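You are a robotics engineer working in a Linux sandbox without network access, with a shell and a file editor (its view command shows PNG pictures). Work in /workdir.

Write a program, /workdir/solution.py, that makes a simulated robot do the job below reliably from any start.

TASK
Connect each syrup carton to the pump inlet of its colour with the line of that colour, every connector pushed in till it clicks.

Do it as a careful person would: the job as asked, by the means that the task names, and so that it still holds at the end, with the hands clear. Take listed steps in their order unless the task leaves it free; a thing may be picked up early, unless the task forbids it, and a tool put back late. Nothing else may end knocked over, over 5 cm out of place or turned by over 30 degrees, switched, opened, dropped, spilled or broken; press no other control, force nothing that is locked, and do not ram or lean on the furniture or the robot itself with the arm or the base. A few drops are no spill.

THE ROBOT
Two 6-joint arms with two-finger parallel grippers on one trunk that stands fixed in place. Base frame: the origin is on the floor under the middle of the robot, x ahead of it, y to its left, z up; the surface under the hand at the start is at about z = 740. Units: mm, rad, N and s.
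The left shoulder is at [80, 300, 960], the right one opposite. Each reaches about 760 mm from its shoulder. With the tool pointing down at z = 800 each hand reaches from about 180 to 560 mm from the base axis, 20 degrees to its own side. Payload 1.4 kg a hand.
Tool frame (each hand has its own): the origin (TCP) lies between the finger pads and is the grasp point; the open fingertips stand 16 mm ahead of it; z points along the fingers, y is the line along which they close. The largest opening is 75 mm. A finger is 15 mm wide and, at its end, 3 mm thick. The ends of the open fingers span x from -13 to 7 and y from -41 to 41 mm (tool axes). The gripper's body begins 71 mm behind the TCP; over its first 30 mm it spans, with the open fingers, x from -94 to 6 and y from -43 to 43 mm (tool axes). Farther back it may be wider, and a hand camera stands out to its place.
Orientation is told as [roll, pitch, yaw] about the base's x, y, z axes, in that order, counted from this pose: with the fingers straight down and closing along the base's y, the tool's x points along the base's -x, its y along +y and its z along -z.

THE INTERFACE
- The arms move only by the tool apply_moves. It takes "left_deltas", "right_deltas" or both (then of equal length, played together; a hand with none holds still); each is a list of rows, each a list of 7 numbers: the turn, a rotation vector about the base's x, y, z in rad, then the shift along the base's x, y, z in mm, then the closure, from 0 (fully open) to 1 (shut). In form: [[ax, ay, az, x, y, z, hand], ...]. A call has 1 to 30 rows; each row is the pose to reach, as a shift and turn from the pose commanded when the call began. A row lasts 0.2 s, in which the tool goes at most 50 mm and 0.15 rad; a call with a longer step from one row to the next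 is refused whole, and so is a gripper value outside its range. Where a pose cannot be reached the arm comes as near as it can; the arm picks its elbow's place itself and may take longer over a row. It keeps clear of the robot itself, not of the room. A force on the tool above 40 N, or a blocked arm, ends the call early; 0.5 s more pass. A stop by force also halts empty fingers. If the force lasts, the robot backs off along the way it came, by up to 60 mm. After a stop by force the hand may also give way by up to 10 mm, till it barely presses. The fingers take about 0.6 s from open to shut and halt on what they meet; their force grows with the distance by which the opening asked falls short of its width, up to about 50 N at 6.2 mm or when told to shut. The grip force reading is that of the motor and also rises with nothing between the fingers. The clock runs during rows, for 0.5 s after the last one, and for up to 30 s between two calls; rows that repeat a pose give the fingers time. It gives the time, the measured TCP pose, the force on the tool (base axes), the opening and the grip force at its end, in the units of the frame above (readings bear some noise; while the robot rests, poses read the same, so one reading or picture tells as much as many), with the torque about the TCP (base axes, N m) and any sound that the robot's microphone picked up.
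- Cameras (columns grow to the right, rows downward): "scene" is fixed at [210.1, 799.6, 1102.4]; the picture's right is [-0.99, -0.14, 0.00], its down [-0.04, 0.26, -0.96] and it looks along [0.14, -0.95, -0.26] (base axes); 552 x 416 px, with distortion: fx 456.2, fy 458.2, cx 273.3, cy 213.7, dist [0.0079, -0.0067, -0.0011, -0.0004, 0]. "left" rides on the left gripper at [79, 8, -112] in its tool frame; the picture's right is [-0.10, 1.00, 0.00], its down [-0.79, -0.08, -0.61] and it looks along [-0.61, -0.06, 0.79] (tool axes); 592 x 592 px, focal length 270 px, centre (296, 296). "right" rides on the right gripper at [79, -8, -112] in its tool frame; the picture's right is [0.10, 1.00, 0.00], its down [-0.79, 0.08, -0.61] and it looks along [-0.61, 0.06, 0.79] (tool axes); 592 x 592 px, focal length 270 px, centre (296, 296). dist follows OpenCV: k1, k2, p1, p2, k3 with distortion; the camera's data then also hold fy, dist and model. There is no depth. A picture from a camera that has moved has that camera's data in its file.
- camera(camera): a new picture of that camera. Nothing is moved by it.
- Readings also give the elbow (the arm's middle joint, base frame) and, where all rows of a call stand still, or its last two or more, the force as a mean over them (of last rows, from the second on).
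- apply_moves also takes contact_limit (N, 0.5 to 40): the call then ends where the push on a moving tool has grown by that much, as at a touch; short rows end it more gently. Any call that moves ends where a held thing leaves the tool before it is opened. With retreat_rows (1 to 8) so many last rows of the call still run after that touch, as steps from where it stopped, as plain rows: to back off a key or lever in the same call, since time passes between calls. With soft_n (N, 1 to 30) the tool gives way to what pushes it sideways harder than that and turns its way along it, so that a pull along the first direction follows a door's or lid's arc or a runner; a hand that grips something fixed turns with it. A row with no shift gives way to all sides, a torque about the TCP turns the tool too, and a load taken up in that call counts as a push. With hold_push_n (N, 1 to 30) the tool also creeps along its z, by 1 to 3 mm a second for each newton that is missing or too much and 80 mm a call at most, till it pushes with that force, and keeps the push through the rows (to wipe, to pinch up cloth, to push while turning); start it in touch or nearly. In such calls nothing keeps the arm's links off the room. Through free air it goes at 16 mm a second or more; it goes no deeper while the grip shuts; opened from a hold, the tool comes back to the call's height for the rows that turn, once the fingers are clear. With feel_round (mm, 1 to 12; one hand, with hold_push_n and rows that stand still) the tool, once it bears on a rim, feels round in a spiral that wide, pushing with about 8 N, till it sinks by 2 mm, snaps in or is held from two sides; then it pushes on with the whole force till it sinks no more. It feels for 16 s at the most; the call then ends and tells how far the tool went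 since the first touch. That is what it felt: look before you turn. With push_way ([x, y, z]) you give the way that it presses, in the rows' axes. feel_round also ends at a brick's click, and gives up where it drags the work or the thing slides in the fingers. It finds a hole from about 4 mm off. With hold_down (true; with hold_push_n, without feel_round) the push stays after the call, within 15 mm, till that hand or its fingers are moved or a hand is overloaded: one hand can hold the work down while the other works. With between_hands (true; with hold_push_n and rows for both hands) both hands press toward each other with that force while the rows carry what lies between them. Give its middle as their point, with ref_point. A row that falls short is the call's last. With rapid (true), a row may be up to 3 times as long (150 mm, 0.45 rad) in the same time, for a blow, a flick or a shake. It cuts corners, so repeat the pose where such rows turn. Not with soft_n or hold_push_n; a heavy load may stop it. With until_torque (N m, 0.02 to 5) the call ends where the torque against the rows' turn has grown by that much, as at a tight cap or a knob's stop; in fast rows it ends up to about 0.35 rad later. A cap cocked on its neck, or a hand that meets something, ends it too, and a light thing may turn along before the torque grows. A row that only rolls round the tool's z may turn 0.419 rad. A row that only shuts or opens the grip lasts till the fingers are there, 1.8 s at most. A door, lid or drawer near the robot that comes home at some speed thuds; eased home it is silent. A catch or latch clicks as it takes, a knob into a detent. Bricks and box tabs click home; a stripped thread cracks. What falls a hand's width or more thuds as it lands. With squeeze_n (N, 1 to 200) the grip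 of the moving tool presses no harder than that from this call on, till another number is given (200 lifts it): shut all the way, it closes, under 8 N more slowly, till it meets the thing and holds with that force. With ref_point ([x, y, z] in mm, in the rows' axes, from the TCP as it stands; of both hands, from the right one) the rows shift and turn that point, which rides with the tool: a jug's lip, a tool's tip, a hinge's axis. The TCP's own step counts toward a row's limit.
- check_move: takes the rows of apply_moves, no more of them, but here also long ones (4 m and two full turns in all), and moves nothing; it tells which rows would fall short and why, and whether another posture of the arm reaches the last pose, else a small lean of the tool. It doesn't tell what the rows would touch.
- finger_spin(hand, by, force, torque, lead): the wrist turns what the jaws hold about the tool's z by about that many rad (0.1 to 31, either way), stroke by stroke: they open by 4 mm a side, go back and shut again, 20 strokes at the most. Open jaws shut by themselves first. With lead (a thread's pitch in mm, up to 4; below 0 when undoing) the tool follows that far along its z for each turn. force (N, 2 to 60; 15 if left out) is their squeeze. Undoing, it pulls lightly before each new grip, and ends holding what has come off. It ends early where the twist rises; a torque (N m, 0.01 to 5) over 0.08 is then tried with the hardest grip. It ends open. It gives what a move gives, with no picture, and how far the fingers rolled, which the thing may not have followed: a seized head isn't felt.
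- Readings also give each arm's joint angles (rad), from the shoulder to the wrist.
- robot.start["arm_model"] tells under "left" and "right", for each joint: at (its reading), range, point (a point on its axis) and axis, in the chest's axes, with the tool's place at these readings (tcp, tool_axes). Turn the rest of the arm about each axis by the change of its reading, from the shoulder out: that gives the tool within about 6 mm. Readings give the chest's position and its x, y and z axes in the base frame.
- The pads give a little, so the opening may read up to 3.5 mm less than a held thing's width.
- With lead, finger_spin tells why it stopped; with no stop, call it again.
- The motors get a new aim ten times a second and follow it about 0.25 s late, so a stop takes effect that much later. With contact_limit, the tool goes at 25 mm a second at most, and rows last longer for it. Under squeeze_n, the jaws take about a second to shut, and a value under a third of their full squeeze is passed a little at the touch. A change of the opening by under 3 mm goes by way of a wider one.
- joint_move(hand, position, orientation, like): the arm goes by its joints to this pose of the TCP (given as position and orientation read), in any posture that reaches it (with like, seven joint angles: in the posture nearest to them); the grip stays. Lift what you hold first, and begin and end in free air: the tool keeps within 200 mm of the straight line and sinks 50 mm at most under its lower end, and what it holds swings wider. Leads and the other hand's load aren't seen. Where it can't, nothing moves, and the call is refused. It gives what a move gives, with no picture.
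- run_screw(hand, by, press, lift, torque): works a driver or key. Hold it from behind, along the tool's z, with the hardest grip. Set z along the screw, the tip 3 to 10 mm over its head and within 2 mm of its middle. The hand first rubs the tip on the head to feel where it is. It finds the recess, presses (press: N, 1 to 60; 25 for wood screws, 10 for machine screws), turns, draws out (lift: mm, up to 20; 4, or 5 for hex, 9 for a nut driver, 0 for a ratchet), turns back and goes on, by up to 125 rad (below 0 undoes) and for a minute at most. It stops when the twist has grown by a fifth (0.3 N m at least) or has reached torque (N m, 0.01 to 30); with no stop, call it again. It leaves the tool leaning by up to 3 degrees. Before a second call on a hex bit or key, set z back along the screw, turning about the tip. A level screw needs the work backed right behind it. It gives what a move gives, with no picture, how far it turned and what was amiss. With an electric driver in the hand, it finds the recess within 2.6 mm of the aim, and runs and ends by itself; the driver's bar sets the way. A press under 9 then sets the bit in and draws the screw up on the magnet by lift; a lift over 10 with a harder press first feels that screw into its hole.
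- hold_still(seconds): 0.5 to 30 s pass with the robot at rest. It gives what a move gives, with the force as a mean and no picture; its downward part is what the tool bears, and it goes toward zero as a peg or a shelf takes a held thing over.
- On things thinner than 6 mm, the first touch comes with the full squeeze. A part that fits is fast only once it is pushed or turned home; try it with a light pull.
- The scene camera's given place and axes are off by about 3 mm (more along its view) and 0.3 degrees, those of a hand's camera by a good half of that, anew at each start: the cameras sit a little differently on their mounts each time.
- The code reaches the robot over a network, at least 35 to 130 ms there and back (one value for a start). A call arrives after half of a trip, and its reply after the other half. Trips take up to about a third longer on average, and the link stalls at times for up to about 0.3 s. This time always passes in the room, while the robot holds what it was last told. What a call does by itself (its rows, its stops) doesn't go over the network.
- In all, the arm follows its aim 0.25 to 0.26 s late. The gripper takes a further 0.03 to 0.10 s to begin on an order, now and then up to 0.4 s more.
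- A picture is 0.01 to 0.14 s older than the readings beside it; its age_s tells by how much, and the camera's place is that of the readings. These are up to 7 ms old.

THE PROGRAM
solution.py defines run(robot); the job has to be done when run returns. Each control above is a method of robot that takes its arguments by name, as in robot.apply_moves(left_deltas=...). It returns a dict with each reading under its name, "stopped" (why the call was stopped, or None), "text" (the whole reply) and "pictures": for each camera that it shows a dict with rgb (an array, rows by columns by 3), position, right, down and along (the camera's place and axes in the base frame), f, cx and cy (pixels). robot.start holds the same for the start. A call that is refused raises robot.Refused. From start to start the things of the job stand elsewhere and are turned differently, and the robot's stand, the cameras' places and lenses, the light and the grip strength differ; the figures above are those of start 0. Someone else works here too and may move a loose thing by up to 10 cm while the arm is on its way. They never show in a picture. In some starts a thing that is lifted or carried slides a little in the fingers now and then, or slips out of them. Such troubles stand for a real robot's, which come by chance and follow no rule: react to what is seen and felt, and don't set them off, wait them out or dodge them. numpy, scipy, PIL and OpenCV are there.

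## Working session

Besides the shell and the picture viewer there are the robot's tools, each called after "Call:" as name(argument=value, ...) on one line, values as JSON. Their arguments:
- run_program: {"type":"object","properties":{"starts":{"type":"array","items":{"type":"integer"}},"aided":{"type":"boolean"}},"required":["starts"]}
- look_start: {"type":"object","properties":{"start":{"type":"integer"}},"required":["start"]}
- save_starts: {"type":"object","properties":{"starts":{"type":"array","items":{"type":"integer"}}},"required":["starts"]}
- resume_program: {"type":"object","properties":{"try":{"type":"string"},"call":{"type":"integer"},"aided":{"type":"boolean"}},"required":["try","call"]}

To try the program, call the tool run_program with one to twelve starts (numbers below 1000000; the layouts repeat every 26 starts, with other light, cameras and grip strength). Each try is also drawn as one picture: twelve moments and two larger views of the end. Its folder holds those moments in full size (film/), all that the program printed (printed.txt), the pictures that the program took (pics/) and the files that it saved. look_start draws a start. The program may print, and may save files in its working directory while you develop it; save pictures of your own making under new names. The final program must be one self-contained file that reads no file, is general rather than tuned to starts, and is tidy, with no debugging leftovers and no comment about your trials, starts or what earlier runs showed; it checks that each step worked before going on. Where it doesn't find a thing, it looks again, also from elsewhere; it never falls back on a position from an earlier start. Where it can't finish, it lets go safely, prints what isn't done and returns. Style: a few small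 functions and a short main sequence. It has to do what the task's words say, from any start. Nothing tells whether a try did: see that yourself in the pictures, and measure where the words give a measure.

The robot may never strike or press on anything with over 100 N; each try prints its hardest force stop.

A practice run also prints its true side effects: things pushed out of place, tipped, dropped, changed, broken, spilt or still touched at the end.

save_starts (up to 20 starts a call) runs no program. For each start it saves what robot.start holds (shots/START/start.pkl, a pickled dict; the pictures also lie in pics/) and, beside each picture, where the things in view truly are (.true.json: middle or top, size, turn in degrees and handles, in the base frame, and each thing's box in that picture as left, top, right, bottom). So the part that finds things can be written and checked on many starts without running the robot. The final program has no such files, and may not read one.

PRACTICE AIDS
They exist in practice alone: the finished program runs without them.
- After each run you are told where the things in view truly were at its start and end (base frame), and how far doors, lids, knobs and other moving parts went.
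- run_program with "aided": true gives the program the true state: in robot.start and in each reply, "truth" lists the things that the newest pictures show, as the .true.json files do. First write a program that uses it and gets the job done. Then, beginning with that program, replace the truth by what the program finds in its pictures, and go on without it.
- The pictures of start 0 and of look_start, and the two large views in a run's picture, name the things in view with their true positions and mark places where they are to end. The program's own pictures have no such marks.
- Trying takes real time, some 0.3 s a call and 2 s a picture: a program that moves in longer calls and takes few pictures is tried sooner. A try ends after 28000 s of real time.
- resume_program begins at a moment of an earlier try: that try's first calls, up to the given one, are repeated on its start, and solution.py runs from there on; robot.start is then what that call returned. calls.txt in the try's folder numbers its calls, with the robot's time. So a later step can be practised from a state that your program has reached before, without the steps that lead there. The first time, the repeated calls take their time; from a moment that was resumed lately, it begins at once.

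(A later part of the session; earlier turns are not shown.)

Call:
run_program(starts=[246,247,248,249,250,251,252,253,254,255,256,257])

```text
start 246: the program ran to its end; ended at 478 s after 313 calls; force stops 0; side effects: none; picture: runs/042_start246/film.png
truly, at the start (base frame, mm): red syrup line middle [341.0, 138.0, 746.0]; red connector middle [401.0, 228.0, 748.0], turned 123.0 degrees; red connector middle [448.0, 173.0, 749.0], turned 129.0 degrees; green syrup line middle [353.0, -44.0, 744.0]; green connector middle [461.0, -24.0, 748.0], turned 77.0 degrees; green connector middle [452.0, -104.0, 748.0], turned 80.0 degrees; orange syrup line middle [351.0, 79.0, 748.0]; orange connector middle [449.0, 45.0, 749.0], turned 93.0 degrees; orange connector middle [463.0, 109.0, 748.0], turned 88.0 degrees; yellow syrup line middle [330.0, -223.0, 744.0]; yellow connector middle [431.0, -276.0, 748.0], turned 84.0 degrees; yellow connector middle [440.0, -192.0, 748.0], turned 84.0 degrees; valve sleeve middle [322.0, -522.0, 760.0], turned 90.0 degrees; valve sleeve middle [322.0, -577.0, 760.0], turned 90.0 degrees; valve piston middle [427.0, -522.0, 768.0], turned 90.0 degrees; valve sleeve middle [322.0, -632.0, 760.0], turned 90.0 degrees
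truly, at the end (base frame, mm): red syrup line middle [432.0, 140.0, 780.0]; red connector middle [519.0, 274.0, 790.0], turned 93.0 degrees; red connector middle [518.0, 8.0, 790.0], turned 89.0 degrees; green syrup line middle [415.0, 109.0, 770.0]; green connector middle [519.0, 152.0, 790.0], turned 89.0 degrees; green connector middle [518.0, 64.0, 790.0], turned 90.0 degrees; orange syrup line middle [414.0, -152.0, 770.0]; orange connector middle [518.0, -203.0, 790.0], turned 89.0 degrees; orange connector middle [518.0, -104.0, 790.0], turned 90.0 degrees; yellow syrup line middle [431.0, -181.0, 780.0]; yellow connector middle [519.0, -314.0, 790.0], turned 88.0 degrees; yellow connector middle [518.0, -49.0, 790.0], turned 92.0 degrees; valve sleeve middle [322.0, -522.0, 760.0], turned 90.0 degrees; valve piston middle [427.0, -522.0, 768.0], turned 90.0 degrees; valve sleeve middle [322.0, -577.0, 760.0], turned 90.0 degrees; napkin caddy middle [467.0, 482.0, 758.0], turned -90.0 degrees
All eight connectors clicked in.

start 247: the program ran to its end; ended at 494 s after 309 calls; force stops 0; side effects: none; picture: runs/042_start247/film.png
truly, at the start (base frame, mm): red syrup line middle [339.0, 376.0, 744.0]; red connector middle [448.0, 407.0, 748.0], turned 84.0 degrees; red connector middle [440.0, 324.0, 748.0], turned 85.0 degrees; green syrup line middle [360.0, -13.0, 744.0]; green connector middle [455.0, 50.0, 748.0], turned 102.0 degrees; green connector middle [472.0, -32.0, 748.0], turned 102.0 degrees; orange syrup line middle [323.0, 184.0, 744.0]; orange connector middle [424.0, 132.0, 748.0], turned 84.0 degrees; orange connector middle [433.0, 215.0, 748.0], turned 84.0 degrees; yellow syrup line middle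 [289.0, -168.0, 744.0]; yellow connector middle [387.0, -226.0, 748.0], turned 81.0 degrees; yellow connector middle [400.0, -143.0, 748.0], turned 81.0 degrees; valve piston middle [427.0, -422.0, 768.0], turned 90.0 degrees; valve sleeve middle [322.0, -422.0, 760.0], turned 90.0 degrees; valve piston middle [427.0, -477.0, 768.0], turned 90.0 degrees; tonic syrup carton middle [593.0, -223.0, 820.0], turned -95.0 degrees
truly, at the end (base frame, mm): red syrup line middle [432.0, 241.0, 780.0]; red connector middle [519.0, 374.0, 790.0], turned 92.0 degrees; red connector middle [518.0, 108.0, 790.0], turned 89.0 degrees; green syrup line middle [415.0, 209.0, 771.0]; green connector middle [519.0, 252.0, 790.0], turned 89.0 degrees; green connector middle [518.0, 164.0, 790.0], turned 90.0 degrees; orange syrup line middle [414.0, -54.0, 771.0]; orange connector middle [518.0, -102.0, 790.0], turned 91.0 degrees; orange connector middle [518.0, -4.0, 790.0], turned 90.0 degrees; yellow syrup line middle [435.0, -87.0, 781.0]; yellow connector middle [519.0, -227.0, 790.0], turned 87.0 degrees; yellow connector middle [518.0, 52.0, 790.0], turned 91.0 degrees; valve sleeve middle [322.0, -422.0, 760.0], turned 90.0 degrees; valve sleeve middle [322.0, -477.0, 760.0], turned 90.0 degrees; valve piston middle [427.0, -422.0, 768.0], turned 90.0 degrees; valve piston middle [427.0, -477.0, 768.0], turned 90.0 degrees
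All eight connectors clicked in.

start 248: the program ran to its end; ended at 650 s after 420 calls; force stops 1, the hardest at 40 N; side effects: none; picture: runs/042_start248/film.png
truly, at the start (base frame, mm): red syrup line middle [255.0, 243.0, 744.0]; red connector middle [344.0, 313.0, 748.0], turned 107.0 degrees; red connector middle [368.0, 233.0, 748.0], turned 107.0 degrees; green syrup line middle [258.0, -90.0, 744.0]; green connector middle [349.0, -21.0, 748.0], turned 106.0 degrees; green connector middle [372.0, -102.0, 748.0], turned 106.0 degrees; orange syrup line middle [274.0, 91.0, 744.0]; orange connector middle [387.0, 87.0, 748.0], turned 110.0 degrees; orange connector middle [359.0, 166.0, 748.0], turned 110.0 degrees; yellow syrup line middle [227.0, -264.0, 743.0]; yellow connector middle [340.0, -251.0, 748.0], turned 118.0 degrees; yellow connector middle [300.0, -177.0, 748.0], turned 118.0 degrees; lime syrup carton middle [542.0, 207.0, 820.0], turned -94.0 degrees; orange syrup carton middle [545.0, -144.0, 820.0], turned -94.0 degrees; cranberry syrup carton middle [544.0, 331.0, 820.0], turned -89.0 degrees; tonic syrup carton middle [552.0, -265.0, 820.0], turned -90.0 degrees
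truly, at the end (base frame, mm): red syrup line middle [384.0, 195.0, 781.0]; red connector middle [469.0, 332.0, 790.0], turned 92.0 degrees; red connector middle [468.0, 59.0, 790.0], turned 88.0 degrees; green syrup line middle [365.0, 159.0, 772.0]; green connector middle [469.0, 203.0, 790.0], turned 90.0 degrees; green connector middle [468.0, 114.0, 790.0], turned 90.0 degrees; orange syrup line middle [365.0, -101.0, 771.0]; orange connector middle [469.0, -149.0, 790.0], turned 89.0 degrees; orange connector middle [468.0, -54.0, 790.0], turned 90.0 degrees; yellow syrup line middle [382.0, -132.0, 780.0]; yellow connector middle [469.0, -264.0, 790.0], turned 88.0 degrees; yellow connector middle [468.0, 2.0, 790.0], turned 91.0 degrees; valve piston middle [377.0, -472.0, 768.0], turned 90.0 degrees; valve sleeve middle [272.0, -472.0, 760.0], turned 90.0 degrees; valve piston middle [377.0, -527.0, 768.0], turned 90.0 degrees; valve sleeve middle [272.0, -527.0, 760.0], turned 90.0 degrees
All eight connectors clicked in.

start 249: the program ran to its end; ended at 530 s after 334 calls; force stops 1, the hardest at 40 N; side effects: none; picture: runs/042_start249/film.png
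truly, at the start (base frame, mm): red syrup line middle [256.0, 139.0, 743.0]; red connector middle [363.0, 175.0, 748.0], turned 86.0 degrees; red connector middle [359.0, 85.0, 748.0], turned 83.0 degrees; green syrup line middle [364.0, -145.0, 744.0]; green connector middle [451.0, -81.0, 748.0], turned 113.0 degrees; green connector middle [484.0, -158.0, 748.0], turned 113.0 degrees; orange syrup line middle [333.0, 89.0, 746.0]; orange connector middle [443.0, 61.0, 748.0], turned 97.0 degrees; orange connector middle [431.0, 139.0, 748.0], turned 94.0 degrees; yellow syrup line middle [263.0, -285.0, 743.0]; yellow connector middle [377.0, -294.0, 748.0], turned 107.0 degrees; yellow connector middle [352.0, -214.0, 748.0], turned 107.0 degrees; cranberry syrup carton middle [591.0, 281.0, 820.0], turned -92.0 degrees; napkin caddy middle [467.0, 482.0, 758.0], turned -90.0 degrees; lime syrup carton middle [594.0, 150.0, 820.0], turned -91.0 degrees; orange syrup carton middle [602.0, -203.0, 820.0], turned -90.0 degrees
truly, at the end (base frame, mm): red syrup line middle [433.0, 143.0, 780.0]; red connector middle [519.0, 279.0, 790.0], turned 92.0 degrees; red connector middle [518.0, 9.0, 790.0], turned 88.0 degrees; green syrup line middle [416.0, 123.0, 770.0]; green connector middle [519.0, 149.0, 790.0], turned 89.0 degrees; green connector middle [518.0, 64.0, 790.0], turned 90.0 degrees; orange syrup line middle [415.0, -153.0, 770.0]; orange connector middle [519.0, -203.0, 789.0], turned 90.0 degrees; orange connector middle [518.0, -104.0, 789.0], turned 90.0 degrees; yellow syrup line middle [431.0, -180.0, 779.0]; yellow connector middle [519.0, -313.0, 790.0], turned 86.0 degrees; yellow connector middle [518.0, -48.0, 790.0], turned 91.0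 degrees; valve sleeve middle [322.0, -522.0, 760.0], turned 90.0 degrees; valve piston middle [427.0, -522.0, 768.0], turned 90.0 degrees; valve sleeve middle [322.0, -577.0, 760.0], turned 90.0 degrees; napkin caddy middle [467.0, 482.0, 758.0], turned -90.0 degrees
All eight connectors clicked in.

start 250: the program ran to its end; ended at 515 s after 326 calls; force stops 0; side effects: none; picture: runs/042_start250/film.png
truly, at the start (base frame, mm): red syrup line middle [247.0, 183.0, 742.0]; red connector middle [330.0, 259.0, 748.0], turned 113.0 degrees; red connector middle [357.0, 194.0, 749.0], turned 115.0 degrees; green syrup line middle [341.0, -58.0, 744.0]; green connector middle [445.0, -12.0, 748.0], turned 92.0 degrees; green connector middle [448.0, -96.0, 748.0], turned 92.0 degrees; orange syrup line middle [338.0, 84.0, 744.0]; orange connector middle [447.0, 45.0, 748.0], turned 91.0 degrees; orange connector middle [441.0, 130.0, 748.0], turned 91.0 degrees; yellow syrup line middle [327.0, -243.0, 744.0]; yellow connector middle [430.0, -290.0, 748.0], turned 87.0 degrees; yellow connector middle [434.0, -206.0, 748.0], turned 87.0 degrees; valve sleeve middle [322.0, -522.0, 760.0], turned 90.0 degrees; valve sleeve middle [322.0, -577.0, 760.0], turned 90.0 degrees; valve piston middle [427.0, -522.0, 768.0], turned 90.0 degrees; valve sleeve middle [322.0, -632.0, 760.0], turned 90.0 degrees
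truly, at the end (base frame, mm): red syrup line middle [432.0, 140.0, 780.0]; red connector middle [519.0, 274.0, 790.0], turned 92.0 degrees; red connector middle [518.0, 8.0, 790.0], turned 89.0 degrees; green syrup line middle [415.0, 110.0, 770.0]; green connector middle [519.0, 155.0, 790.0], turned 90.0 degrees; green connector middle [518.0, 64.0, 790.0], turned 90.0 degrees; orange syrup line middle [414.0, -153.0, 770.0]; orange connector middle [518.0, -203.0, 790.0], turned 89.0 degrees; orange connector middle [518.0, -104.0, 790.0], turned 90.0 degrees; yellow syrup line middle [430.0, -181.0, 779.0]; yellow connector middle [517.0, -313.0, 790.0], turned 87.0 degrees; yellow connector middle [518.0, -49.0, 790.0], turned 92.0 degrees; valve sleeve middle [322.0, -522.0, 760.0], turned 90.0 degrees; valve piston middle [427.0, -522.0, 768.0], turned 90.0 degrees; valve sleeve middle [322.0, -577.0, 760.0], turned 90.0 degrees; napkin caddy middle [467.0, 482.0, 758.0], turned -90.0 degrees
All eight connectors clicked in.

start 251: the program ran to its end; ended at 508 s after 325 calls; force stops 0; side effects: none; picture: runs/042_start251/film.png
truly, at the start (base frame, mm): red syrup line middle [337.0, 141.0, 746.0]; red connector middle [433.0, 204.0, 748.0], turned 104.0 degrees; red connector middle [444.0, 132.0, 749.0], turned 108.0 degrees; green syrup line middle [357.0, -124.0, 744.0]; green connector middle [470.0, -113.0, 748.0], turned 74.0 degrees; green connector middle [447.0, -193.0, 748.0], turned 74.0 degrees; orange syrup line middle [358.0, 19.0, 744.0]; orange connector middle [442.0, -57.0, 748.0], turned 71.0 degrees; orange connector middle [472.0, 21.0, 748.0], turned 68.0 degrees; yellow syrup line middle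 [297.0, -308.0, 744.0]; yellow connector middle [400.0, -356.0, 748.0], turned 87.0 degrees; yellow connector middle [405.0, -272.0, 748.0], turned 86.0 degrees; napkin caddy middle [467.0, 432.0, 758.0], turned -90.0 degrees; orange syrup carton middle [592.0, -246.0, 820.0], turned -91.0 degrees; cranberry syrup carton middle [602.0, 225.0, 820.0], turned -90.0 degrees; lime syrup carton middle [587.0, 101.0, 820.0], turned -89.0 degrees
truly, at the end (base frame, mm): red syrup line middle [432.0, 91.0, 780.0]; red connector middle [519.0, 224.0, 790.0], turned 92.0 degrees; red connector middle [518.0, -42.0, 790.0], turned 89.0 degrees; green syrup line middle [415.0, 59.0, 771.0]; green connector middle [519.0, 105.0, 790.0], turned 91.0 degrees; green connector middle [518.0, 14.0, 790.0], turned 90.0 degrees; orange syrup line middle [415.0, -200.0, 771.0]; orange connector middle [518.0, -248.0, 790.0], turned 89.0 degrees; orange connector middle [518.0, -154.0, 790.0], turned 89.0 degrees; yellow syrup line middle [434.0, -235.0, 781.0]; yellow connector middle [519.0, -373.0, 790.0], turned 87.0 degrees; yellow connector middle [518.0, -99.0, 790.0], turned 92.0 degrees; valve sleeve middle [322.0, -572.0, 760.0], turned 90.0 degrees; napkin caddy middle [467.0, 432.0, 758.0], turned -90.0 degrees; valve piston middle [427.0, -572.0, 768.0], turned 90.0 degrees; valve sleeve middle [322.0, -627.0, 760.0], turned 90.0 degrees
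All eight connectors clicked in.

start 252: the program ran to its end; ended at 573 s after 355 calls; force stops 0; side effects: none; picture: runs/042_start252/film.png
truly, at the start (base frame, mm): red syrup line middle [318.0, 191.0, 744.0]; red connector middle [432.0, 185.0, 748.0], turned 65.0 degrees; red connector middle [396.0, 108.0, 748.0], turned 65.0 degrees; green syrup line middle [383.0, -142.0, 744.0]; green connector middle [489.0, -101.0, 748.0], turned 90.0 degrees; green connector middle [488.0, -185.0, 748.0], turned 90.0 degrees; orange syrup line middle [331.0, 26.0, 744.0]; orange connector middle [408.0, -57.0, 748.0], turned 65.0 degrees; orange connector middle [444.0, 19.0, 748.0], turned 65.0 degrees; yellow syrup line middle [287.0, -356.0, 744.0]; yellow connector middle [399.0, -336.0, 748.0], turned 122.0 degrees; yellow connector middle [355.0, -264.0, 748.0], turned 122.0 degrees; napkin caddy middle [467.0, 432.0, 758.0], turned -90.0 degrees; cranberry syrup carton middle [602.0, 225.0, 820.0], turned -90.0 degrees; lime syrup carton middle [577.0, 110.0, 820.0], turned -89.0 degrees; orange syrup carton middle [602.0, -253.0, 820.0], turned -90.0 degrees
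truly, at the end (base frame, mm): red syrup line middle [432.0, 91.0, 780.0]; red connector middle [519.0, 224.0, 790.0], turned 92.0 degrees; red connector middle [518.0, -41.0, 790.0], turned 89.0 degrees; green syrup line middle [415.0, 64.0, 770.0]; green connector middle [518.0, 115.0, 790.0], turned 91.0 degrees; green connector middle [518.0, 14.0, 790.0], turned 90.0 degrees; orange syrup line middle [415.0, -202.0, 771.0]; orange connector middle [519.0, -253.0, 790.0], turned 89.0 degrees; orange connector middle [518.0, -153.0, 790.0], turned 89.0 degrees; yellow syrup line middle [432.0, -231.0, 780.0]; yellow connector middle [519.0, -364.0, 790.0], turned 88.0 degrees; yellow connector middle [518.0, -98.0, 790.0], turned 91.0 degrees; napkin caddy middle [467.0, 432.0, 758.0], turned -90.0 degrees; valve sleeve middle [322.0, -572.0, 760.0], turned 90.0 degrees; valve piston middle [427.0, -572.0, 768.0], turned 90.0 degrees; valve sleeve middle [322.0, -627.0, 760.0], turned 90.0 degrees
All eight connectors clicked in.

start 253: the program ran to its end; ended at 527 s after 329 calls; force stops 1, the hardest at 40 N; side effects: none; picture: runs/042_start253/film.png
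truly, at the start (base frame, mm): red syrup line middle [278.0, 125.0, 744.0]; red connector middle [390.0, 142.0, 748.0], turned 77.0 degrees; red connector middle [371.0, 60.0, 748.0], turned 77.0 degrees; green syrup line middle [296.0, -159.0, 746.0]; green connector middle [417.0, -156.0, 748.0], turned 62.0 degrees; green connector middle [378.0, -231.0, 748.0], turned 63.0 degrees; orange syrup line middle [258.0, -52.0, 744.0]; orange connector middle [359.0, -102.0, 748.0], turned 86.0 degrees; orange connector middle [366.0, -18.0, 748.0], turned 85.0 degrees; yellow syrup line middle [283.0, -383.0, 744.0]; yellow connector middle [394.0, -404.0, 748.0], turned 101.0 degrees; yellow connector middle [378.0, -321.0, 748.0], turned 101.0 degrees; napkin caddy middle [417.0, 382.0, 758.0], turned -90.0 degrees; cranberry syrup carton middle [527.0, 183.0, 820.0], turned -85.0 degrees; orange syrup carton middle [531.0, -293.0, 820.0], turned -87.0 degrees; tonic syrup carton middle [538.0, -419.0, 820.0], turned -91.0 degrees
truly, at the end (base frame, mm): red syrup line middle [386.0, 48.0, 783.0]; red connector middle [469.0, 190.0, 790.0], turned 92.0 degrees; red connector middle [468.0, -92.0, 790.0], turned 89.0 degrees; green syrup line middle [364.0, -4.0, 771.0]; green connector middle [469.0, 61.0, 790.0], turned 91.0 degrees; green connector middle [468.0, -36.0, 790.0], turned 90.0 degrees; orange syrup line middle [365.0, -247.0, 770.0]; orange connector middle [469.0, -291.0, 790.0], turned 90.0 degrees; orange connector middle [468.0, -204.0, 789.0], turned 89.0 degrees; yellow syrup line middle [383.0, -284.0, 780.0]; yellow connector middle [469.0, -419.0, 790.0], turned 89.0 degrees; yellow connector middle [468.0, -149.0, 790.0], turned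 91.0 degrees; napkin caddy middle [417.0, 382.0, 758.0], turned -90.0 degrees; tonic syrup carton middle [553.0, -419.0, 820.0], turned -90.0 degrees; orange syrup carton middle [553.0, -291.0, 820.0], turned -90.0 degrees; valve piston middle [377.0, -622.0, 768.0], turned 90.0 degrees
All eight connectors clicked in.

start 254: the program ran to its end; ended at 533 s after 335 calls; force stops 0; side effects: none; picture: runs/042_start254/film.png
truly, at the start (base frame, mm): red syrup line middle [351.0, 185.0, 744.0]; red connector middle [456.0, 229.0, 748.0], turned 91.0 degrees; red connector middle [458.0, 145.0, 748.0], turned 91.0 degrees; green syrup line middle [342.0, -242.0, 744.0]; green connector middle [434.0, -203.0, 748.0], turned 89.0 degrees; green connector middle [456.0, -253.0, 748.0], turned 102.0 degrees; orange syrup line middle [378.0, -98.0, 744.0]; orange connector middle [494.0, -83.0, 748.0], turned 117.0 degrees; orange connector middle [453.0, -29.0, 748.0], turned 107.0 degrees; yellow syrup line middle [263.0, -335.0, 745.0]; yellow connector middle [381.0, -340.0, 748.0], turned 108.0 degrees; yellow connector middle [342.0, -247.0, 749.0], turned 118.0 degrees; napkin caddy middle [467.0, 432.0, 758.0], turned -90.0 degrees; cranberry syrup carton middle [602.0, 225.0, 820.0], turned -90.0 degrees; orange syrup carton middle [594.0, -245.0, 820.0], turned -96.0 degrees; lime syrup carton middle [572.0, 101.0, 820.0], turned -91.0 degrees
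truly, at the end (base frame, mm): red syrup line middle [432.0, 91.0, 779.0]; red connector middle [519.0, 224.0, 790.0], turned 92.0 degrees; red connector middle [518.0, -41.0, 790.0], turned 88.0 degrees; green syrup line middle [415.0, 59.0, 770.0]; green connector middle [519.0, 104.0, 790.0], turned 91.0 degrees; green connector middle [518.0, 14.0, 790.0], turned 90.0 degrees; orange syrup line middle [415.0, -202.0, 770.0]; orange connector middle [518.0, -251.0, 789.0], turned 90.0 degrees; orange connector middle [518.0, -154.0, 790.0], turned 90.0 degrees; yellow syrup line middle [432.0, -231.0, 780.0]; yellow connector middle [519.0, -364.0, 790.0], turned 88.0 degrees; yellow connector middle [518.0, -98.0, 790.0], turned 91.0 degrees; napkin caddy middle [467.0, 432.0, 758.0], turned -90.0 degrees; valve sleeve middle [322.0, -572.0, 760.0], turned 90.0 degrees; valve piston middle [427.0, -572.0, 768.0], turned 90.0 degrees; valve sleeve middle [322.0, -627.0, 760.0], turned 90.0 degrees
All eight connectors clicked in.

start 255: the program ran to its end; ended at 516 s after 335 calls; force stops 1, the hardest at 43 N; side effects: none; picture: runs/042_start255/film.png
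truly, at the start (base frame, mm): red syrup line middle [275.0, 105.0, 743.0]; red connector middle [334.0, 189.0, 748.0], turned 123.0 degrees; red connector middle [360.0, 164.0, 748.0], turned 146.0 degrees; green syrup line middle [336.0, -152.0, 744.0]; green connector middle [449.0, -162.0, 748.0], turned 63.0 degrees; green connector middle [412.0, -237.0, 748.0], turned 63.0 degrees; orange syrup line middle [383.0, 30.0, 744.0]; orange connector middle [466.0, -54.0, 748.0], turned 65.0 degrees; orange connector middle [492.0, 26.0, 748.0], turned 64.0 degrees; yellow syrup line middle [362.0, -365.0, 744.0]; yellow connector middle [475.0, -371.0, 748.0], turned 108.0 degrees; yellow connector middle [449.0, -292.0, 748.0], turned 108.0 degrees; napkin caddy middle [467.0, 432.0, 758.0], turned -90.0 degrees; orange syrup carton middle [573.0, -241.0, 820.0], turned -93.0 degrees; cranberry syrup carton middle [602.0, 225.0, 820.0], turned -90.0 degrees; lime syrup carton middle [602.0, 113.0, 820.0], turned -90.0 degrees
truly, at the end (base frame, mm): red syrup line middle [431.0, 90.0, 780.0]; red connector middle [518.0, 224.0, 790.0], turned 93.0 degrees; red connector middle [518.0, -41.0, 790.0], turned 89.0 degrees; green syrup line middle [414.0, 64.0, 771.0]; green connector middle [518.0, 114.0, 790.0], turned 90.0 degrees; green connector middle [518.0, 14.0, 790.0], turned 90.0 degrees; orange syrup line middle [415.0, -199.0, 770.0]; orange connector middle [519.0, -246.0, 790.0], turned 89.0 degrees; orange connector middle [518.0, -154.0, 789.0], turned 90.0 degrees; yellow syrup line middle [435.0, -238.0, 780.0]; yellow connector middle [517.0, -380.0, 790.0], turned 86.0 degrees; yellow connector middle [518.0, -99.0, 790.0], turned 92.0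 degrees; valve sleeve middle [322.0, -572.0, 760.0], turned 90.0 degrees; napkin caddy middle [467.0, 432.0, 758.0], turned -90.0 degrees; valve piston middle [427.0, -572.0, 768.0], turned 90.0 degrees; valve sleeve middle [322.0, -627.0, 760.0], turned 90.0 degrees
All eight connectors clicked in.

start 256: the program ran to its end; ended at 527 s after 322 calls; force stops 0; side effects: none; picture: runs/042_start256/film.png
truly, at the start (base frame, mm): red syrup line middle [329.0, 318.0, 744.0]; red connector middle [443.0, 313.0, 748.0], turned 65.0 degrees; red connector middle [408.0, 236.0, 748.0], turned 66.0 degrees; green syrup line middle [330.0, -77.0, 744.0]; green connector middle [424.0, -15.0, 748.0], turned 99.0 degrees; green connector middle [441.0, -100.0, 748.0], turned 102.0 degrees; orange syrup line middle [327.0, 78.0, 744.0]; orange connector middle [441.0, 80.0, 748.0], turned 113.0 degrees; orange connector middle [408.0, 157.0, 748.0], turned 113.0 degrees; yellow syrup line middle [334.0, -197.0, 746.0]; yellow connector middle [431.0, -230.0, 748.0], turned 94.0 degrees; yellow connector middle [443.0, -182.0, 749.0], turned 79.0 degrees; napkin caddy middle [467.0, 532.0, 758.0], turned -90.0 degrees; orange syrup carton middle [582.0, -140.0, 820.0], turned -89.0 degrees; tonic syrup carton middle [599.0, -277.0, 820.0], turned -92.0 degrees; cranberry syrup carton middle [602.0, 325.0, 820.0], turned -90.0 degrees
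truly, at the end (base frame, mm): red syrup line middle [432.0, 191.0, 780.0]; red connector middle [519.0, 324.0, 790.0], turned 92.0 degrees; red connector middle [518.0, 58.0, 790.0], turned 89.0 degrees; green syrup line middle [415.0, 162.0, 771.0]; green connector middle [519.0, 211.0, 790.0], turned 91.0 degrees; green connector middle [518.0, 114.0, 790.0], turned 90.0 degrees; orange syrup line middle [415.0, -98.0, 770.0]; orange connector middle [519.0, -141.0, 790.0], turned 90.0 degrees; orange connector middle [518.0, -54.0, 789.0], turned 90.0 degrees; yellow syrup line middle [436.0, -139.0, 780.0]; yellow connector middle [519.0, -279.0, 790.0], turned 87.0 degrees; yellow connector middle [518.0, 1.0, 790.0], turned 92.0 degrees; valve sleeve middle [322.0, -472.0, 760.0], turned 90.0 degrees; valve piston middle [427.0, -472.0, 768.0], turned 90.0 degrees; valve sleeve middle [322.0, -527.0, 760.0], turned 90.0 degrees; valve piston middle [427.0, -527.0, 768.0], turned 90.0 degrees
All eight connectors clicked in.

start 257: the program ran to its end; ended at 498 s after 324 calls; force stops 1, the hardest at 42 N; side effects: none; picture: runs/042_start257/film.png
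truly, at the start (base frame, mm): red syrup line middle [256.0, 181.0, 743.0]; red connector middle [340.0, 256.0, 748.0], turned 110.0 degrees; red connector middle [369.0, 178.0, 748.0], turned 110.0 degrees; green syrup line middle [296.0, -84.0, 744.0]; green connector middle [379.0, -25.0, 748.0], turned 100.0 degrees; green connector middle [409.0, -75.0, 748.0], turned 115.0 degrees; orange syrup line middle [370.0, 73.0, 744.0]; orange connector middle [460.0, 3.0, 748.0], turned 74.0 degrees; orange connector middle [483.0, 84.0, 748.0], turned 74.0 degrees; yellow syrup line middle [269.0, -247.0, 743.0]; yellow connector middle [356.0, -307.0, 748.0], turned 77.0 degrees; yellow connector middle [374.0, -264.0, 748.0], turned 60.0 degrees; cranberry syrup carton middle [579.0, 276.0, 820.0], turned -90.0 degrees; napkin caddy middle [467.0, 482.0, 758.0], turned -90.0 degrees; lime syrup carton middle [602.0, 152.0, 820.0], turned -90.0 degrees; orange syrup carton middle [602.0, -203.0, 820.0], turned -90.0 degrees
truly, at the end (base frame, mm): red syrup line middle [432.0, 141.0, 780.0]; red connector middle [519.0, 274.0, 790.0], turned 92.0 degrees; red connector middle [518.0, 9.0, 790.0], turned 88.0 degrees; green syrup line middle [415.0, 108.0, 771.0]; green connector middle [519.0, 152.0, 790.0], turned 90.0 degrees; green connector middle [518.0, 64.0, 790.0], turned 89.0 degrees; orange syrup line middle [415.0, -153.0, 771.0]; orange connector middle [519.0, -203.0, 790.0], turned 90.0 degrees; orange connector middle [518.0, -104.0, 790.0], turned 90.0 degrees; yellow syrup line middle [432.0, -181.0, 780.0]; yellow connector middle [519.0, -314.0, 790.0], turned 88.0 degrees; yellow connector middle [518.0, -48.0, 790.0], turned 91.0 degrees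; valve sleeve middle [322.0, -522.0, 760.0], turned 90.0 degrees; valve piston middle [427.0, -522.0, 768.0], turned 90.0 degrees; valve sleeve middle [322.0, -577.0, 760.0], turned 90.0 degrees; napkin caddy middle [467.0, 482.0, 758.0], turned -90.0 degrees
All eight connectors clicked in.
```

View /workdir/runs/042_start248/film.png

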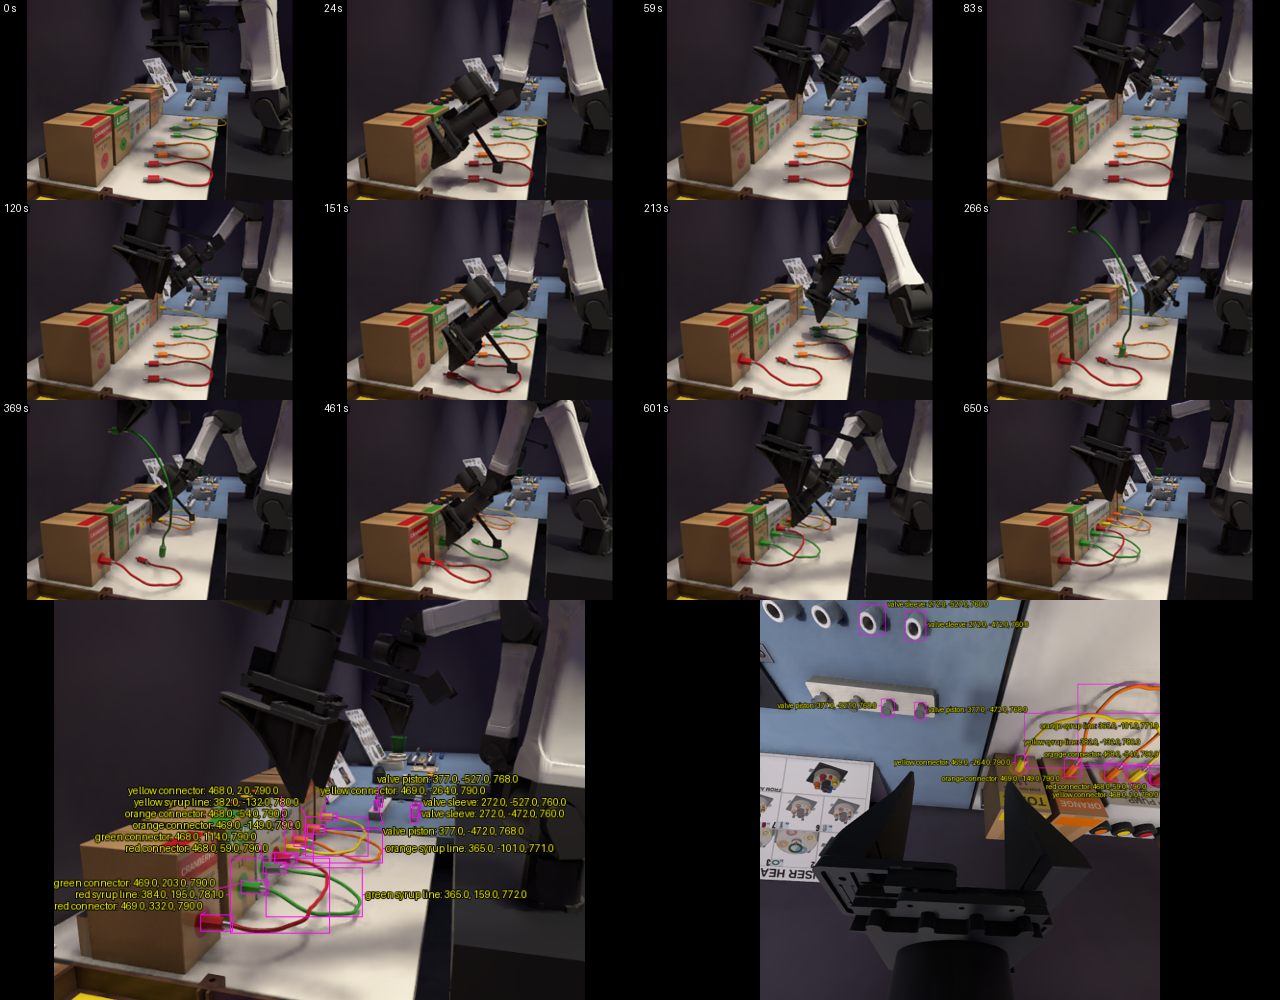

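View /workdir/runs/042_start255/film.png

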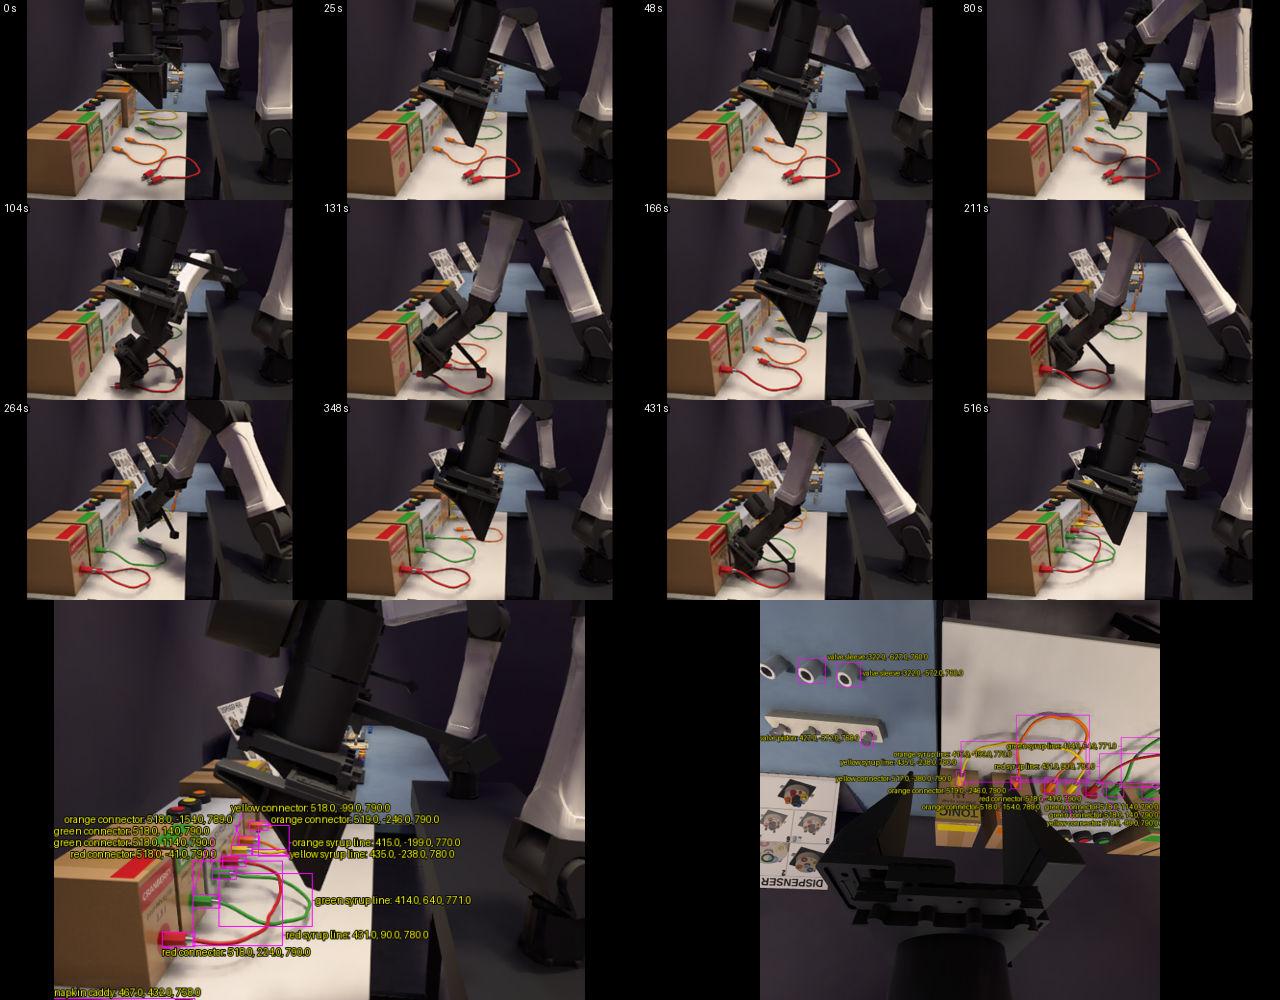

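```bash
cd /workdir; cmp solution.py runs/042_start257/solution.py && echo same; cat runs/038_*/printed.txt runs/042_*/printed.txt | sort | uniq -c; grep -nE "open\(|pickle|truth|#D|import " solution.py; python3 - <<'EOF'
import ast,re,collections
src=open('/workdir/solution.py').read(); t=ast.parse(src)
defs=[n.name for n in ast.walk(t) if isinstance(n,(ast.FunctionDef,ast.ClassDef))]+[x.id for n in t.body if isinstance(n,ast.Assign) for x in n.targets if isinstance(x,ast.Name)]
print('unused:',[d for d in defs if not d.startswith('__') and len(re.findall(r'\b'+d+r'\b',src))<2])
print('longest:',sorted(((n.end_lineno-n.lineno+1,n.name) for n in ast.walk(t) if isinstance(n,ast.FunctionDef)),reverse=True)[:5])
EOF
sed -n '843,1094p' solution.py
```

```text
same
     24 All eight connectors clicked in.
      1 the orange connector does not reach its port
2:import re
4:import cv2
5:import numpy as np
6:from scipy.optimize import least_squares
7:from scipy.spatial.transform import Rotation
unused: []
longest: [(32, 'fit_connector'), (30, 'pick'), (29, 'fit_disc'), (24, 'update'), (24, 'find_ends')]
    """The loose connectors of a colour in a picture, each with a mark for how well it was seen."""
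    found = find_connectors(view, colour, world.face())
    return [(pose, quality - max(0, np.linalg.norm(pose.p - view.pose.p) - 270) / 300) for pose, quality in found
            if pose.p[0] < front(world, pose.p[1]) - 7 and abs(pose.p[1] - world.middle()) < 440]


def find_ends(arms, colour):
    """Finds the loose connectors of a line; gives them from right to left."""
    world = arms[0].world
    wanted, y = 2 - sum(key[0] == colour for key in world.plugged), world.lines.get(colour, world.middle())
    seen, spot, closer = [], (world.face() - 130, y), 0
    shifts = [-90, 90, -220, 220, -380, 380, -540, 540]
    while spot:
        seen += loose_ends(look_from(nearest(arms, spot[1]), *spot), colour, world)
        ends = []
        for pose, mark in sorted(seen, key=lambda item: -item[1]):
            if len(ends) < wanted and all(np.linalg.norm(pose.p - other.p) > 16 for other, _ in ends):
                ends.append((pose, mark))
        if ends and min(mark for _, mark in ends) < 0.7 and closer < 2:
            doubtful = min(ends, key=lambda item: item[1])[0]
            spot, closer = (doubtful.p[0] - 25, doubtful.p[1] + (25, -45)[closer]), closer + 1
        elif len(ends) < wanted and shifts and (not ends or len(shifts) > 4):
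            spot = (345, np.clip(y + shifts.pop(0), -480, 480))
        else:
            spot = None
    if not ends:
        raise DeadEnd(f'no loose {colour} connector was found')
    world.lines[colour] = np.mean([pose.p[1] for pose, _ in ends])
    left = level(np.clip(np.mean([pose.heading for pose, _ in ends]), -0.8, 0.8))[:, 1]
    return sorted((pose for pose, _ in ends), key=lambda pose: pose.points([-90, 0, 0]) @ left)


def inspect(arms):
    """Looks at all the ports; one that shows its open mouth is not plugged."""
    world = arms[0].world
    for group in np.split(np.argsort([world.port(key).p[1] for key in PORTS]), [2, 6]):
        y = np.mean([world.port(PORTS[k]).p[1] for k in group])
        arm = nearest(arms, y)
        arm.closure = 0.0
        view = look_from(arm, world.face() - 130, y, TABLE + 170)
        for key in (PORTS[k] for k in group):
            if find_hole(view, world.port(key), key[0]):
                world.plugged.discard(key)


# ---------------------------------------------------------------- handling the cartons and the lines

def square(arms, key):
    """Slides a carton that stands forward or askew back against the rail, which takes the push of plugging."""
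    world, hand = arms[0].world, Pose([-21, 0, 15], hand_axes(0, 0.95))
    for _ in range(2):
        port = world.port(key)
        if port.p[0] > world.face() - 4 and abs(port.heading) < 0.04:
            return
        arm = nearest(arms, port.p[1])
        arm.closure = 0.25
        home = Pose([world.face(), port.p[1] + 70 * np.sin(port.heading), PORT_Z], NEUTRAL)
        travel(arm, (port @ hand).shifted(-30 * AHEAD))
        arm.go((port @ hand).shifted(-3 * AHEAD), step=10, learn=False)
        path = between(port @ hand, (home @ hand).shifted(3 * AHEAD), 4)
        forces = [8] + [15] * len(path) + [17, 19, 19, 19, 19, 6, 6]
        arm.press([port @ hand] + path + path[-1:] * 7, np.outer(forces, AHEAD), np.array([-10, 0, 16]))
        world.place(key, home)
        arm.go(arm.pose.shifted(-30 * AHEAD), step=15, learn=False)
        look_from(arm, world.face() - 110, home.p[1], TABLE + 130, 0.6)


def grasp_pose(connector, up, stance=None):
    """The hand's pose that has the fingertips beside a connector on the counter, or so far above that."""
    heading, tilt, back = stance or (connector.heading, TILT, 0)
    ahead, below = 21.5 * np.sin(tilt) + back, 16 * np.cos(tilt) + max(7 * np.sin(tilt), -13 * np.sin(tilt)) + 1.2
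    place = connector.p - level(heading)[:, 0] * ahead
    return Pose([*place[:2], TABLE + below + up], hand_axes(heading, tilt))


def can_stand(arm, pose):
    """Whether the hand can come down to a pose, clear of the cartons, the pump and what stands beside the counter."""
    world = arm.world
    return (all(x < front(world, y) - 6 and (z > TABLE + 45 or abs(y - world.middle()) < 385) for x, y, z in pose.points(HAND))
            and all(arm.room(pose.shifted(UP * up)) > 0.06 for up in (0, 60)))


def carry(arm, *poses):
    """Moves a held connector stage by stage; goes back a stage and gives up if its line is caught."""
    for pose in poses:
        for stage in between(arm.pose, pose, 110, 1.0):
            before = arm.pose
            if np.linalg.norm((stage - before)[:3]) > 10:
                arm.go(stage, step=25)
            if np.linalg.norm(arm.pose.p - stage.p) > 20:
                arm.go(before, step=25)
                raise Setback(f'the {arm.colour} line is caught')


def detour(world, connector):
    """How far to the side the hand must come down, so as to slide in under a plugged hose and not straddle it."""
    gaps = [world.port(key).p[1] - connector.p[1] for key in world.plugged]
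    gap = min(gaps, key=abs, default=np.inf)
    if abs(gap) > 50:
        return np.zeros(3)
    return np.array([0, gap + 56 * np.sign(-90 * np.sin(connector.heading) * (abs(gap) < 22) - gap), 0])


def stances(connector):
    """The hand's heading, tilt and shift back in mm for taking a connector, best first; the closing fingers turn it."""
    own = connector.heading
    usual = own - np.clip(own - np.clip(own, -0.25, 0.25), -0.2, 0.2)
    straight, either = own - np.clip(own, -0.5, 0.5), wrap(2 * own) / 2
    return [(usual, TILT, 0), (usual, 0.5, 0), (usual, 0.25, 0), (either, 0.0, 0), (either, -0.3, 0),
            (straight, TILT, 0), (usual, TILT, 5), (straight, TILT, 5), (straight, 0.5, 0), (straight, TILT, 9)]


def look_again(arm, connector, colour):
    """Checks a connector's place from just above; gives it and how far out each finger may come down, right and left."""
    view = arm.look()
    closer, quality = fit_connector([view], colour, connector, np.array([6, 6, 1.0, 0.1, 0.04, 0.15]))
    if quality < 0.25:
        raise Setback(f'the {colour} connector is not where it was seen')
    connector = closer if quality > 0.6 else connector
    return connector, np.clip((room_beside(view, connector, colour) + FLAT - 3) / 2, FLAT, GAP / 2)


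def pick(arm, connector, colour, stance):
    """Takes a connector up from the counter, with a fingertip between it and any line beside it."""
    arm.closure, aside = 1 - GAP / 75, detour(arm.world, connector)
    travel(arm, grasp_pose(connector, 60, stance).shifted(aside))
    connector, (right, left) = look_again(arm, connector, colour)
    low, near, down = (grasp_pose(connector, up, stance) for up in (24, 5, -1))
    if aside.any():
        arm.go(low.shifted(aside), step=12)
        arm.touch_down(down, arm.bear(low, near))
        if arm.pose.p[2] > down.p[2] + 6 or np.linalg.norm(arm.reading('contact_force')) > 13:
            arm.world.knocked.add(min(arm.world.plugged, key=lambda key: abs(arm.world.port(key).p[1] - down.p[1])))
    else:
        arm.closure, offset = float(1 - (right + left) / 75), connector.R[:, 1] * (left - right) / 2
        arm.settle(low.shifted(offset), -UP, 2.2)
        arm.touch_down(down.shifted(offset))
    arm.grip(0)
    tool = arm.pose
    if not 13.5 < arm.reading('opening') < 17 or tool.p[2] > down.p[2] + 7:
        arm.grip(GAP)
        arm.go(low, low.shifted(aside), low.shifted(aside + UP * 40), step=20)
        arm.world.fumbles += 1
        raise Setback(f'the {colour} connector was not gripped')
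    arm.world.fumbles = 0
    skew = np.arctan2(-tool.R[0, 1], tool.R[1, 1]) - connector.heading
    axes = level(connector.heading + wrap(2 * skew) / 2)
    place = tool.p + axes[:, 0] * ((connector.p - tool.p) @ axes[:, 0])
    arm.held, arm.colour = tool.inverse() @ Pose([*place[:2], TABLE + FLAT], axes), colour
    arm.entry = place[1] + aside[1]
    low = low.shifted(-12 * AHEAD * (connector.p[0] > front(arm.world) - 45))
    arm.go(low.shifted(-10 * UP), low.shifted(aside), drawn_back(arm.world, low.shifted(aside), CARRY), step=15)


def let_go(arm):
    arm.held = None
    arm.grip(GAP)
    tool = arm.pose
    arm.go(tool.shifted(UP * 20 - 18 * tool.R[:, 2]), drawn_back(arm.world, tool, CARRY + 20), step=20)


def put_down(arm, y):
    """Lays the held connector on the counter at y, pointing as nearly at the ports as the arm allows."""
    heading, y = (arm.pose @ arm.held).heading, arm.world.middle() + np.clip(y - arm.world.middle(), -310, 310)
    tools = [Pose([front(arm.world) - back, y, TABLE + FLAT], level(share * heading)) @ arm.held.inverse()
             for share in (0, 0.3, 0.6, 1) for back in (80, 110, 150)]
    tool = next((tool for tool in tools if can_stand(arm, tool)), tools[0])
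    arm.go(drawn_back(arm.world, arm.pose, CARRY), tool.shifted(UP * 70), tool.shifted(UP * 20), step=30)
    arm.touch_down(tool)
    arm.world.lines[arm.colour] = y
    let_go(arm)


def grasps(arms, connector, y):
    """The free arms and the stances with which a connector can be taken, best first for going on to y."""
    free = sorted((arm for arm in arms if not arm.held), key=lambda arm: -arm.sign * (y + connector.p[1]))
    choices = [(arm, stance) for stance in stances(connector) for arm in free if can_stand(arm, grasp_pose(connector, 0, stance))]
    if not choices:
        raise DeadEnd('a connector is out of reach')
    return choices


def end_for(world, key, ends):
    """Which of a line's loose connectors goes to a port, so that the line does not cross itself."""
    return ends[-1 if span(world, key) > 0 else 0]


def fetch(arms, key, ends=None, by=None):
    """Picks up the connector for a port, by an arm that reaches both; lays it better first if none does."""
    world = arms[0].world
    for _ in range(4):
        connector = end_for(world, key, ends or find_ends(arms, key[0]))
        square(arms, key)
        port, ends = world.port(key), None
        choices = grasps(arms, connector, port.p[1])
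        fit = [(arm, stance) for arm, stance in choices
               if stance[1] == TILT and by in (None, arm) and arm.room(Pose(port.points([-20, 0, 9]), hand_axes(0))) > 0.15]
        choices = [choice for choice in fit or choices if choice[0] is (fit or choices)[0][0]]
        arm, stance = choices[world.fumbles % len(choices)]
        pick(call_up(arms, arm), connector, key[0], stance)
        if fit:
            return arm
        put_down(arm, connector.p[1] + np.clip(port.p[1] - connector.p[1], -60, 60) * (stance[1] == TILT))
    raise Setback(f'the {key[0]} connector could not be laid within reach')


def hang(arm, y):
    """Lifts the held line clear of the counter and takes it to y."""
    _, start, height = arm.pose.p
    stops = ((start, max(height, TABLE + 210)), (arm.sign * max(arm.sign * start, 50), HANG), (y, HANG))
    arm.go(*[Pose([410, y, z], hand_axes(0)) for y, z in stops], step=25)


def land(arm, free, held):
    """Lowers a hanging line, drawing it back so that its free end topples at one y; the hand ends at the other."""
    face, y, raised = front(arm.world), (free + 2 * held) / 3, hand_axes(0, 1.01)
    x = next((x for x in np.arange(face, 400, -10) if arm.room(Pose([x, y, HANG - 10], raised)) > 0.02), 400)
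    arm.go(Pose([x, y, HANG - 10], raised), step=20)
    arm.note(arm.robot.hold_still(seconds=3), arm.aim)      # the swinging dies down
    arm.go(Pose([x - 40, y, HANG - 60], raised), Pose([max(x - 90, 360), y, TABLE + 250], raised),
           Pose([face - 105, (y + held) / 2, TABLE + 180], hand_axes(0)), Pose([face - 105, held, TABLE + 120], hand_axes(0)), step=20)
    arm.world.lines[arm.colour] = free


def spread(arms, arm):
    """Lays a held line out before the pump; lifts it again if its free end is not seen to lie well."""
    world = arm.world
    for _ in range(3):
        hang(arm, world.middle() + arm.sign * 275)
        land(call_up(arms, arm), world.middle(), world.middle() + arm.sign * 90)
        if any(end.p[0] > world.face() - 175 and abs(end.heading) < 0.9 and abs(end.p[1] - world.middle()) < 60
               for end, _ in loose_ends(arm.look(), arm.colour, world)):
            break
    put_down(arm, world.middle() + arm.sign * 90)


# ---------------------------------------------------------------- plugging in

# Where the tip is aimed in turn, in mm toward the arm's own side and up: on touching, it slides the other way.
SPOTS = [(0.0, 0.7), (0.0, -1.0), (1.5, 2.2), (-2.0, 1.0), (0.0, -3.0), (0.0, 5.0)]
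# The ever harder pushes: force in N, and how far the connector is waggled, in rad.
PUSHES = [(19, 0.0), (27, 0.0), (30, 0.035), (33, 0.05)]


def tip_in(arm, port):
    """The place of the held connector's tip in a port's axes."""
    return (port.inverse() @ arm.pose @ arm.held).points([TIP, 0, 0])


def presenting(arm, port, tip, skew=0.0):
    """The hand's pose that has the connector in line with a port, its tip at that place in the port's axes."""
    tilt = np.arctan2(arm.held.R[2, 0], -arm.held.R[2, 2])
```

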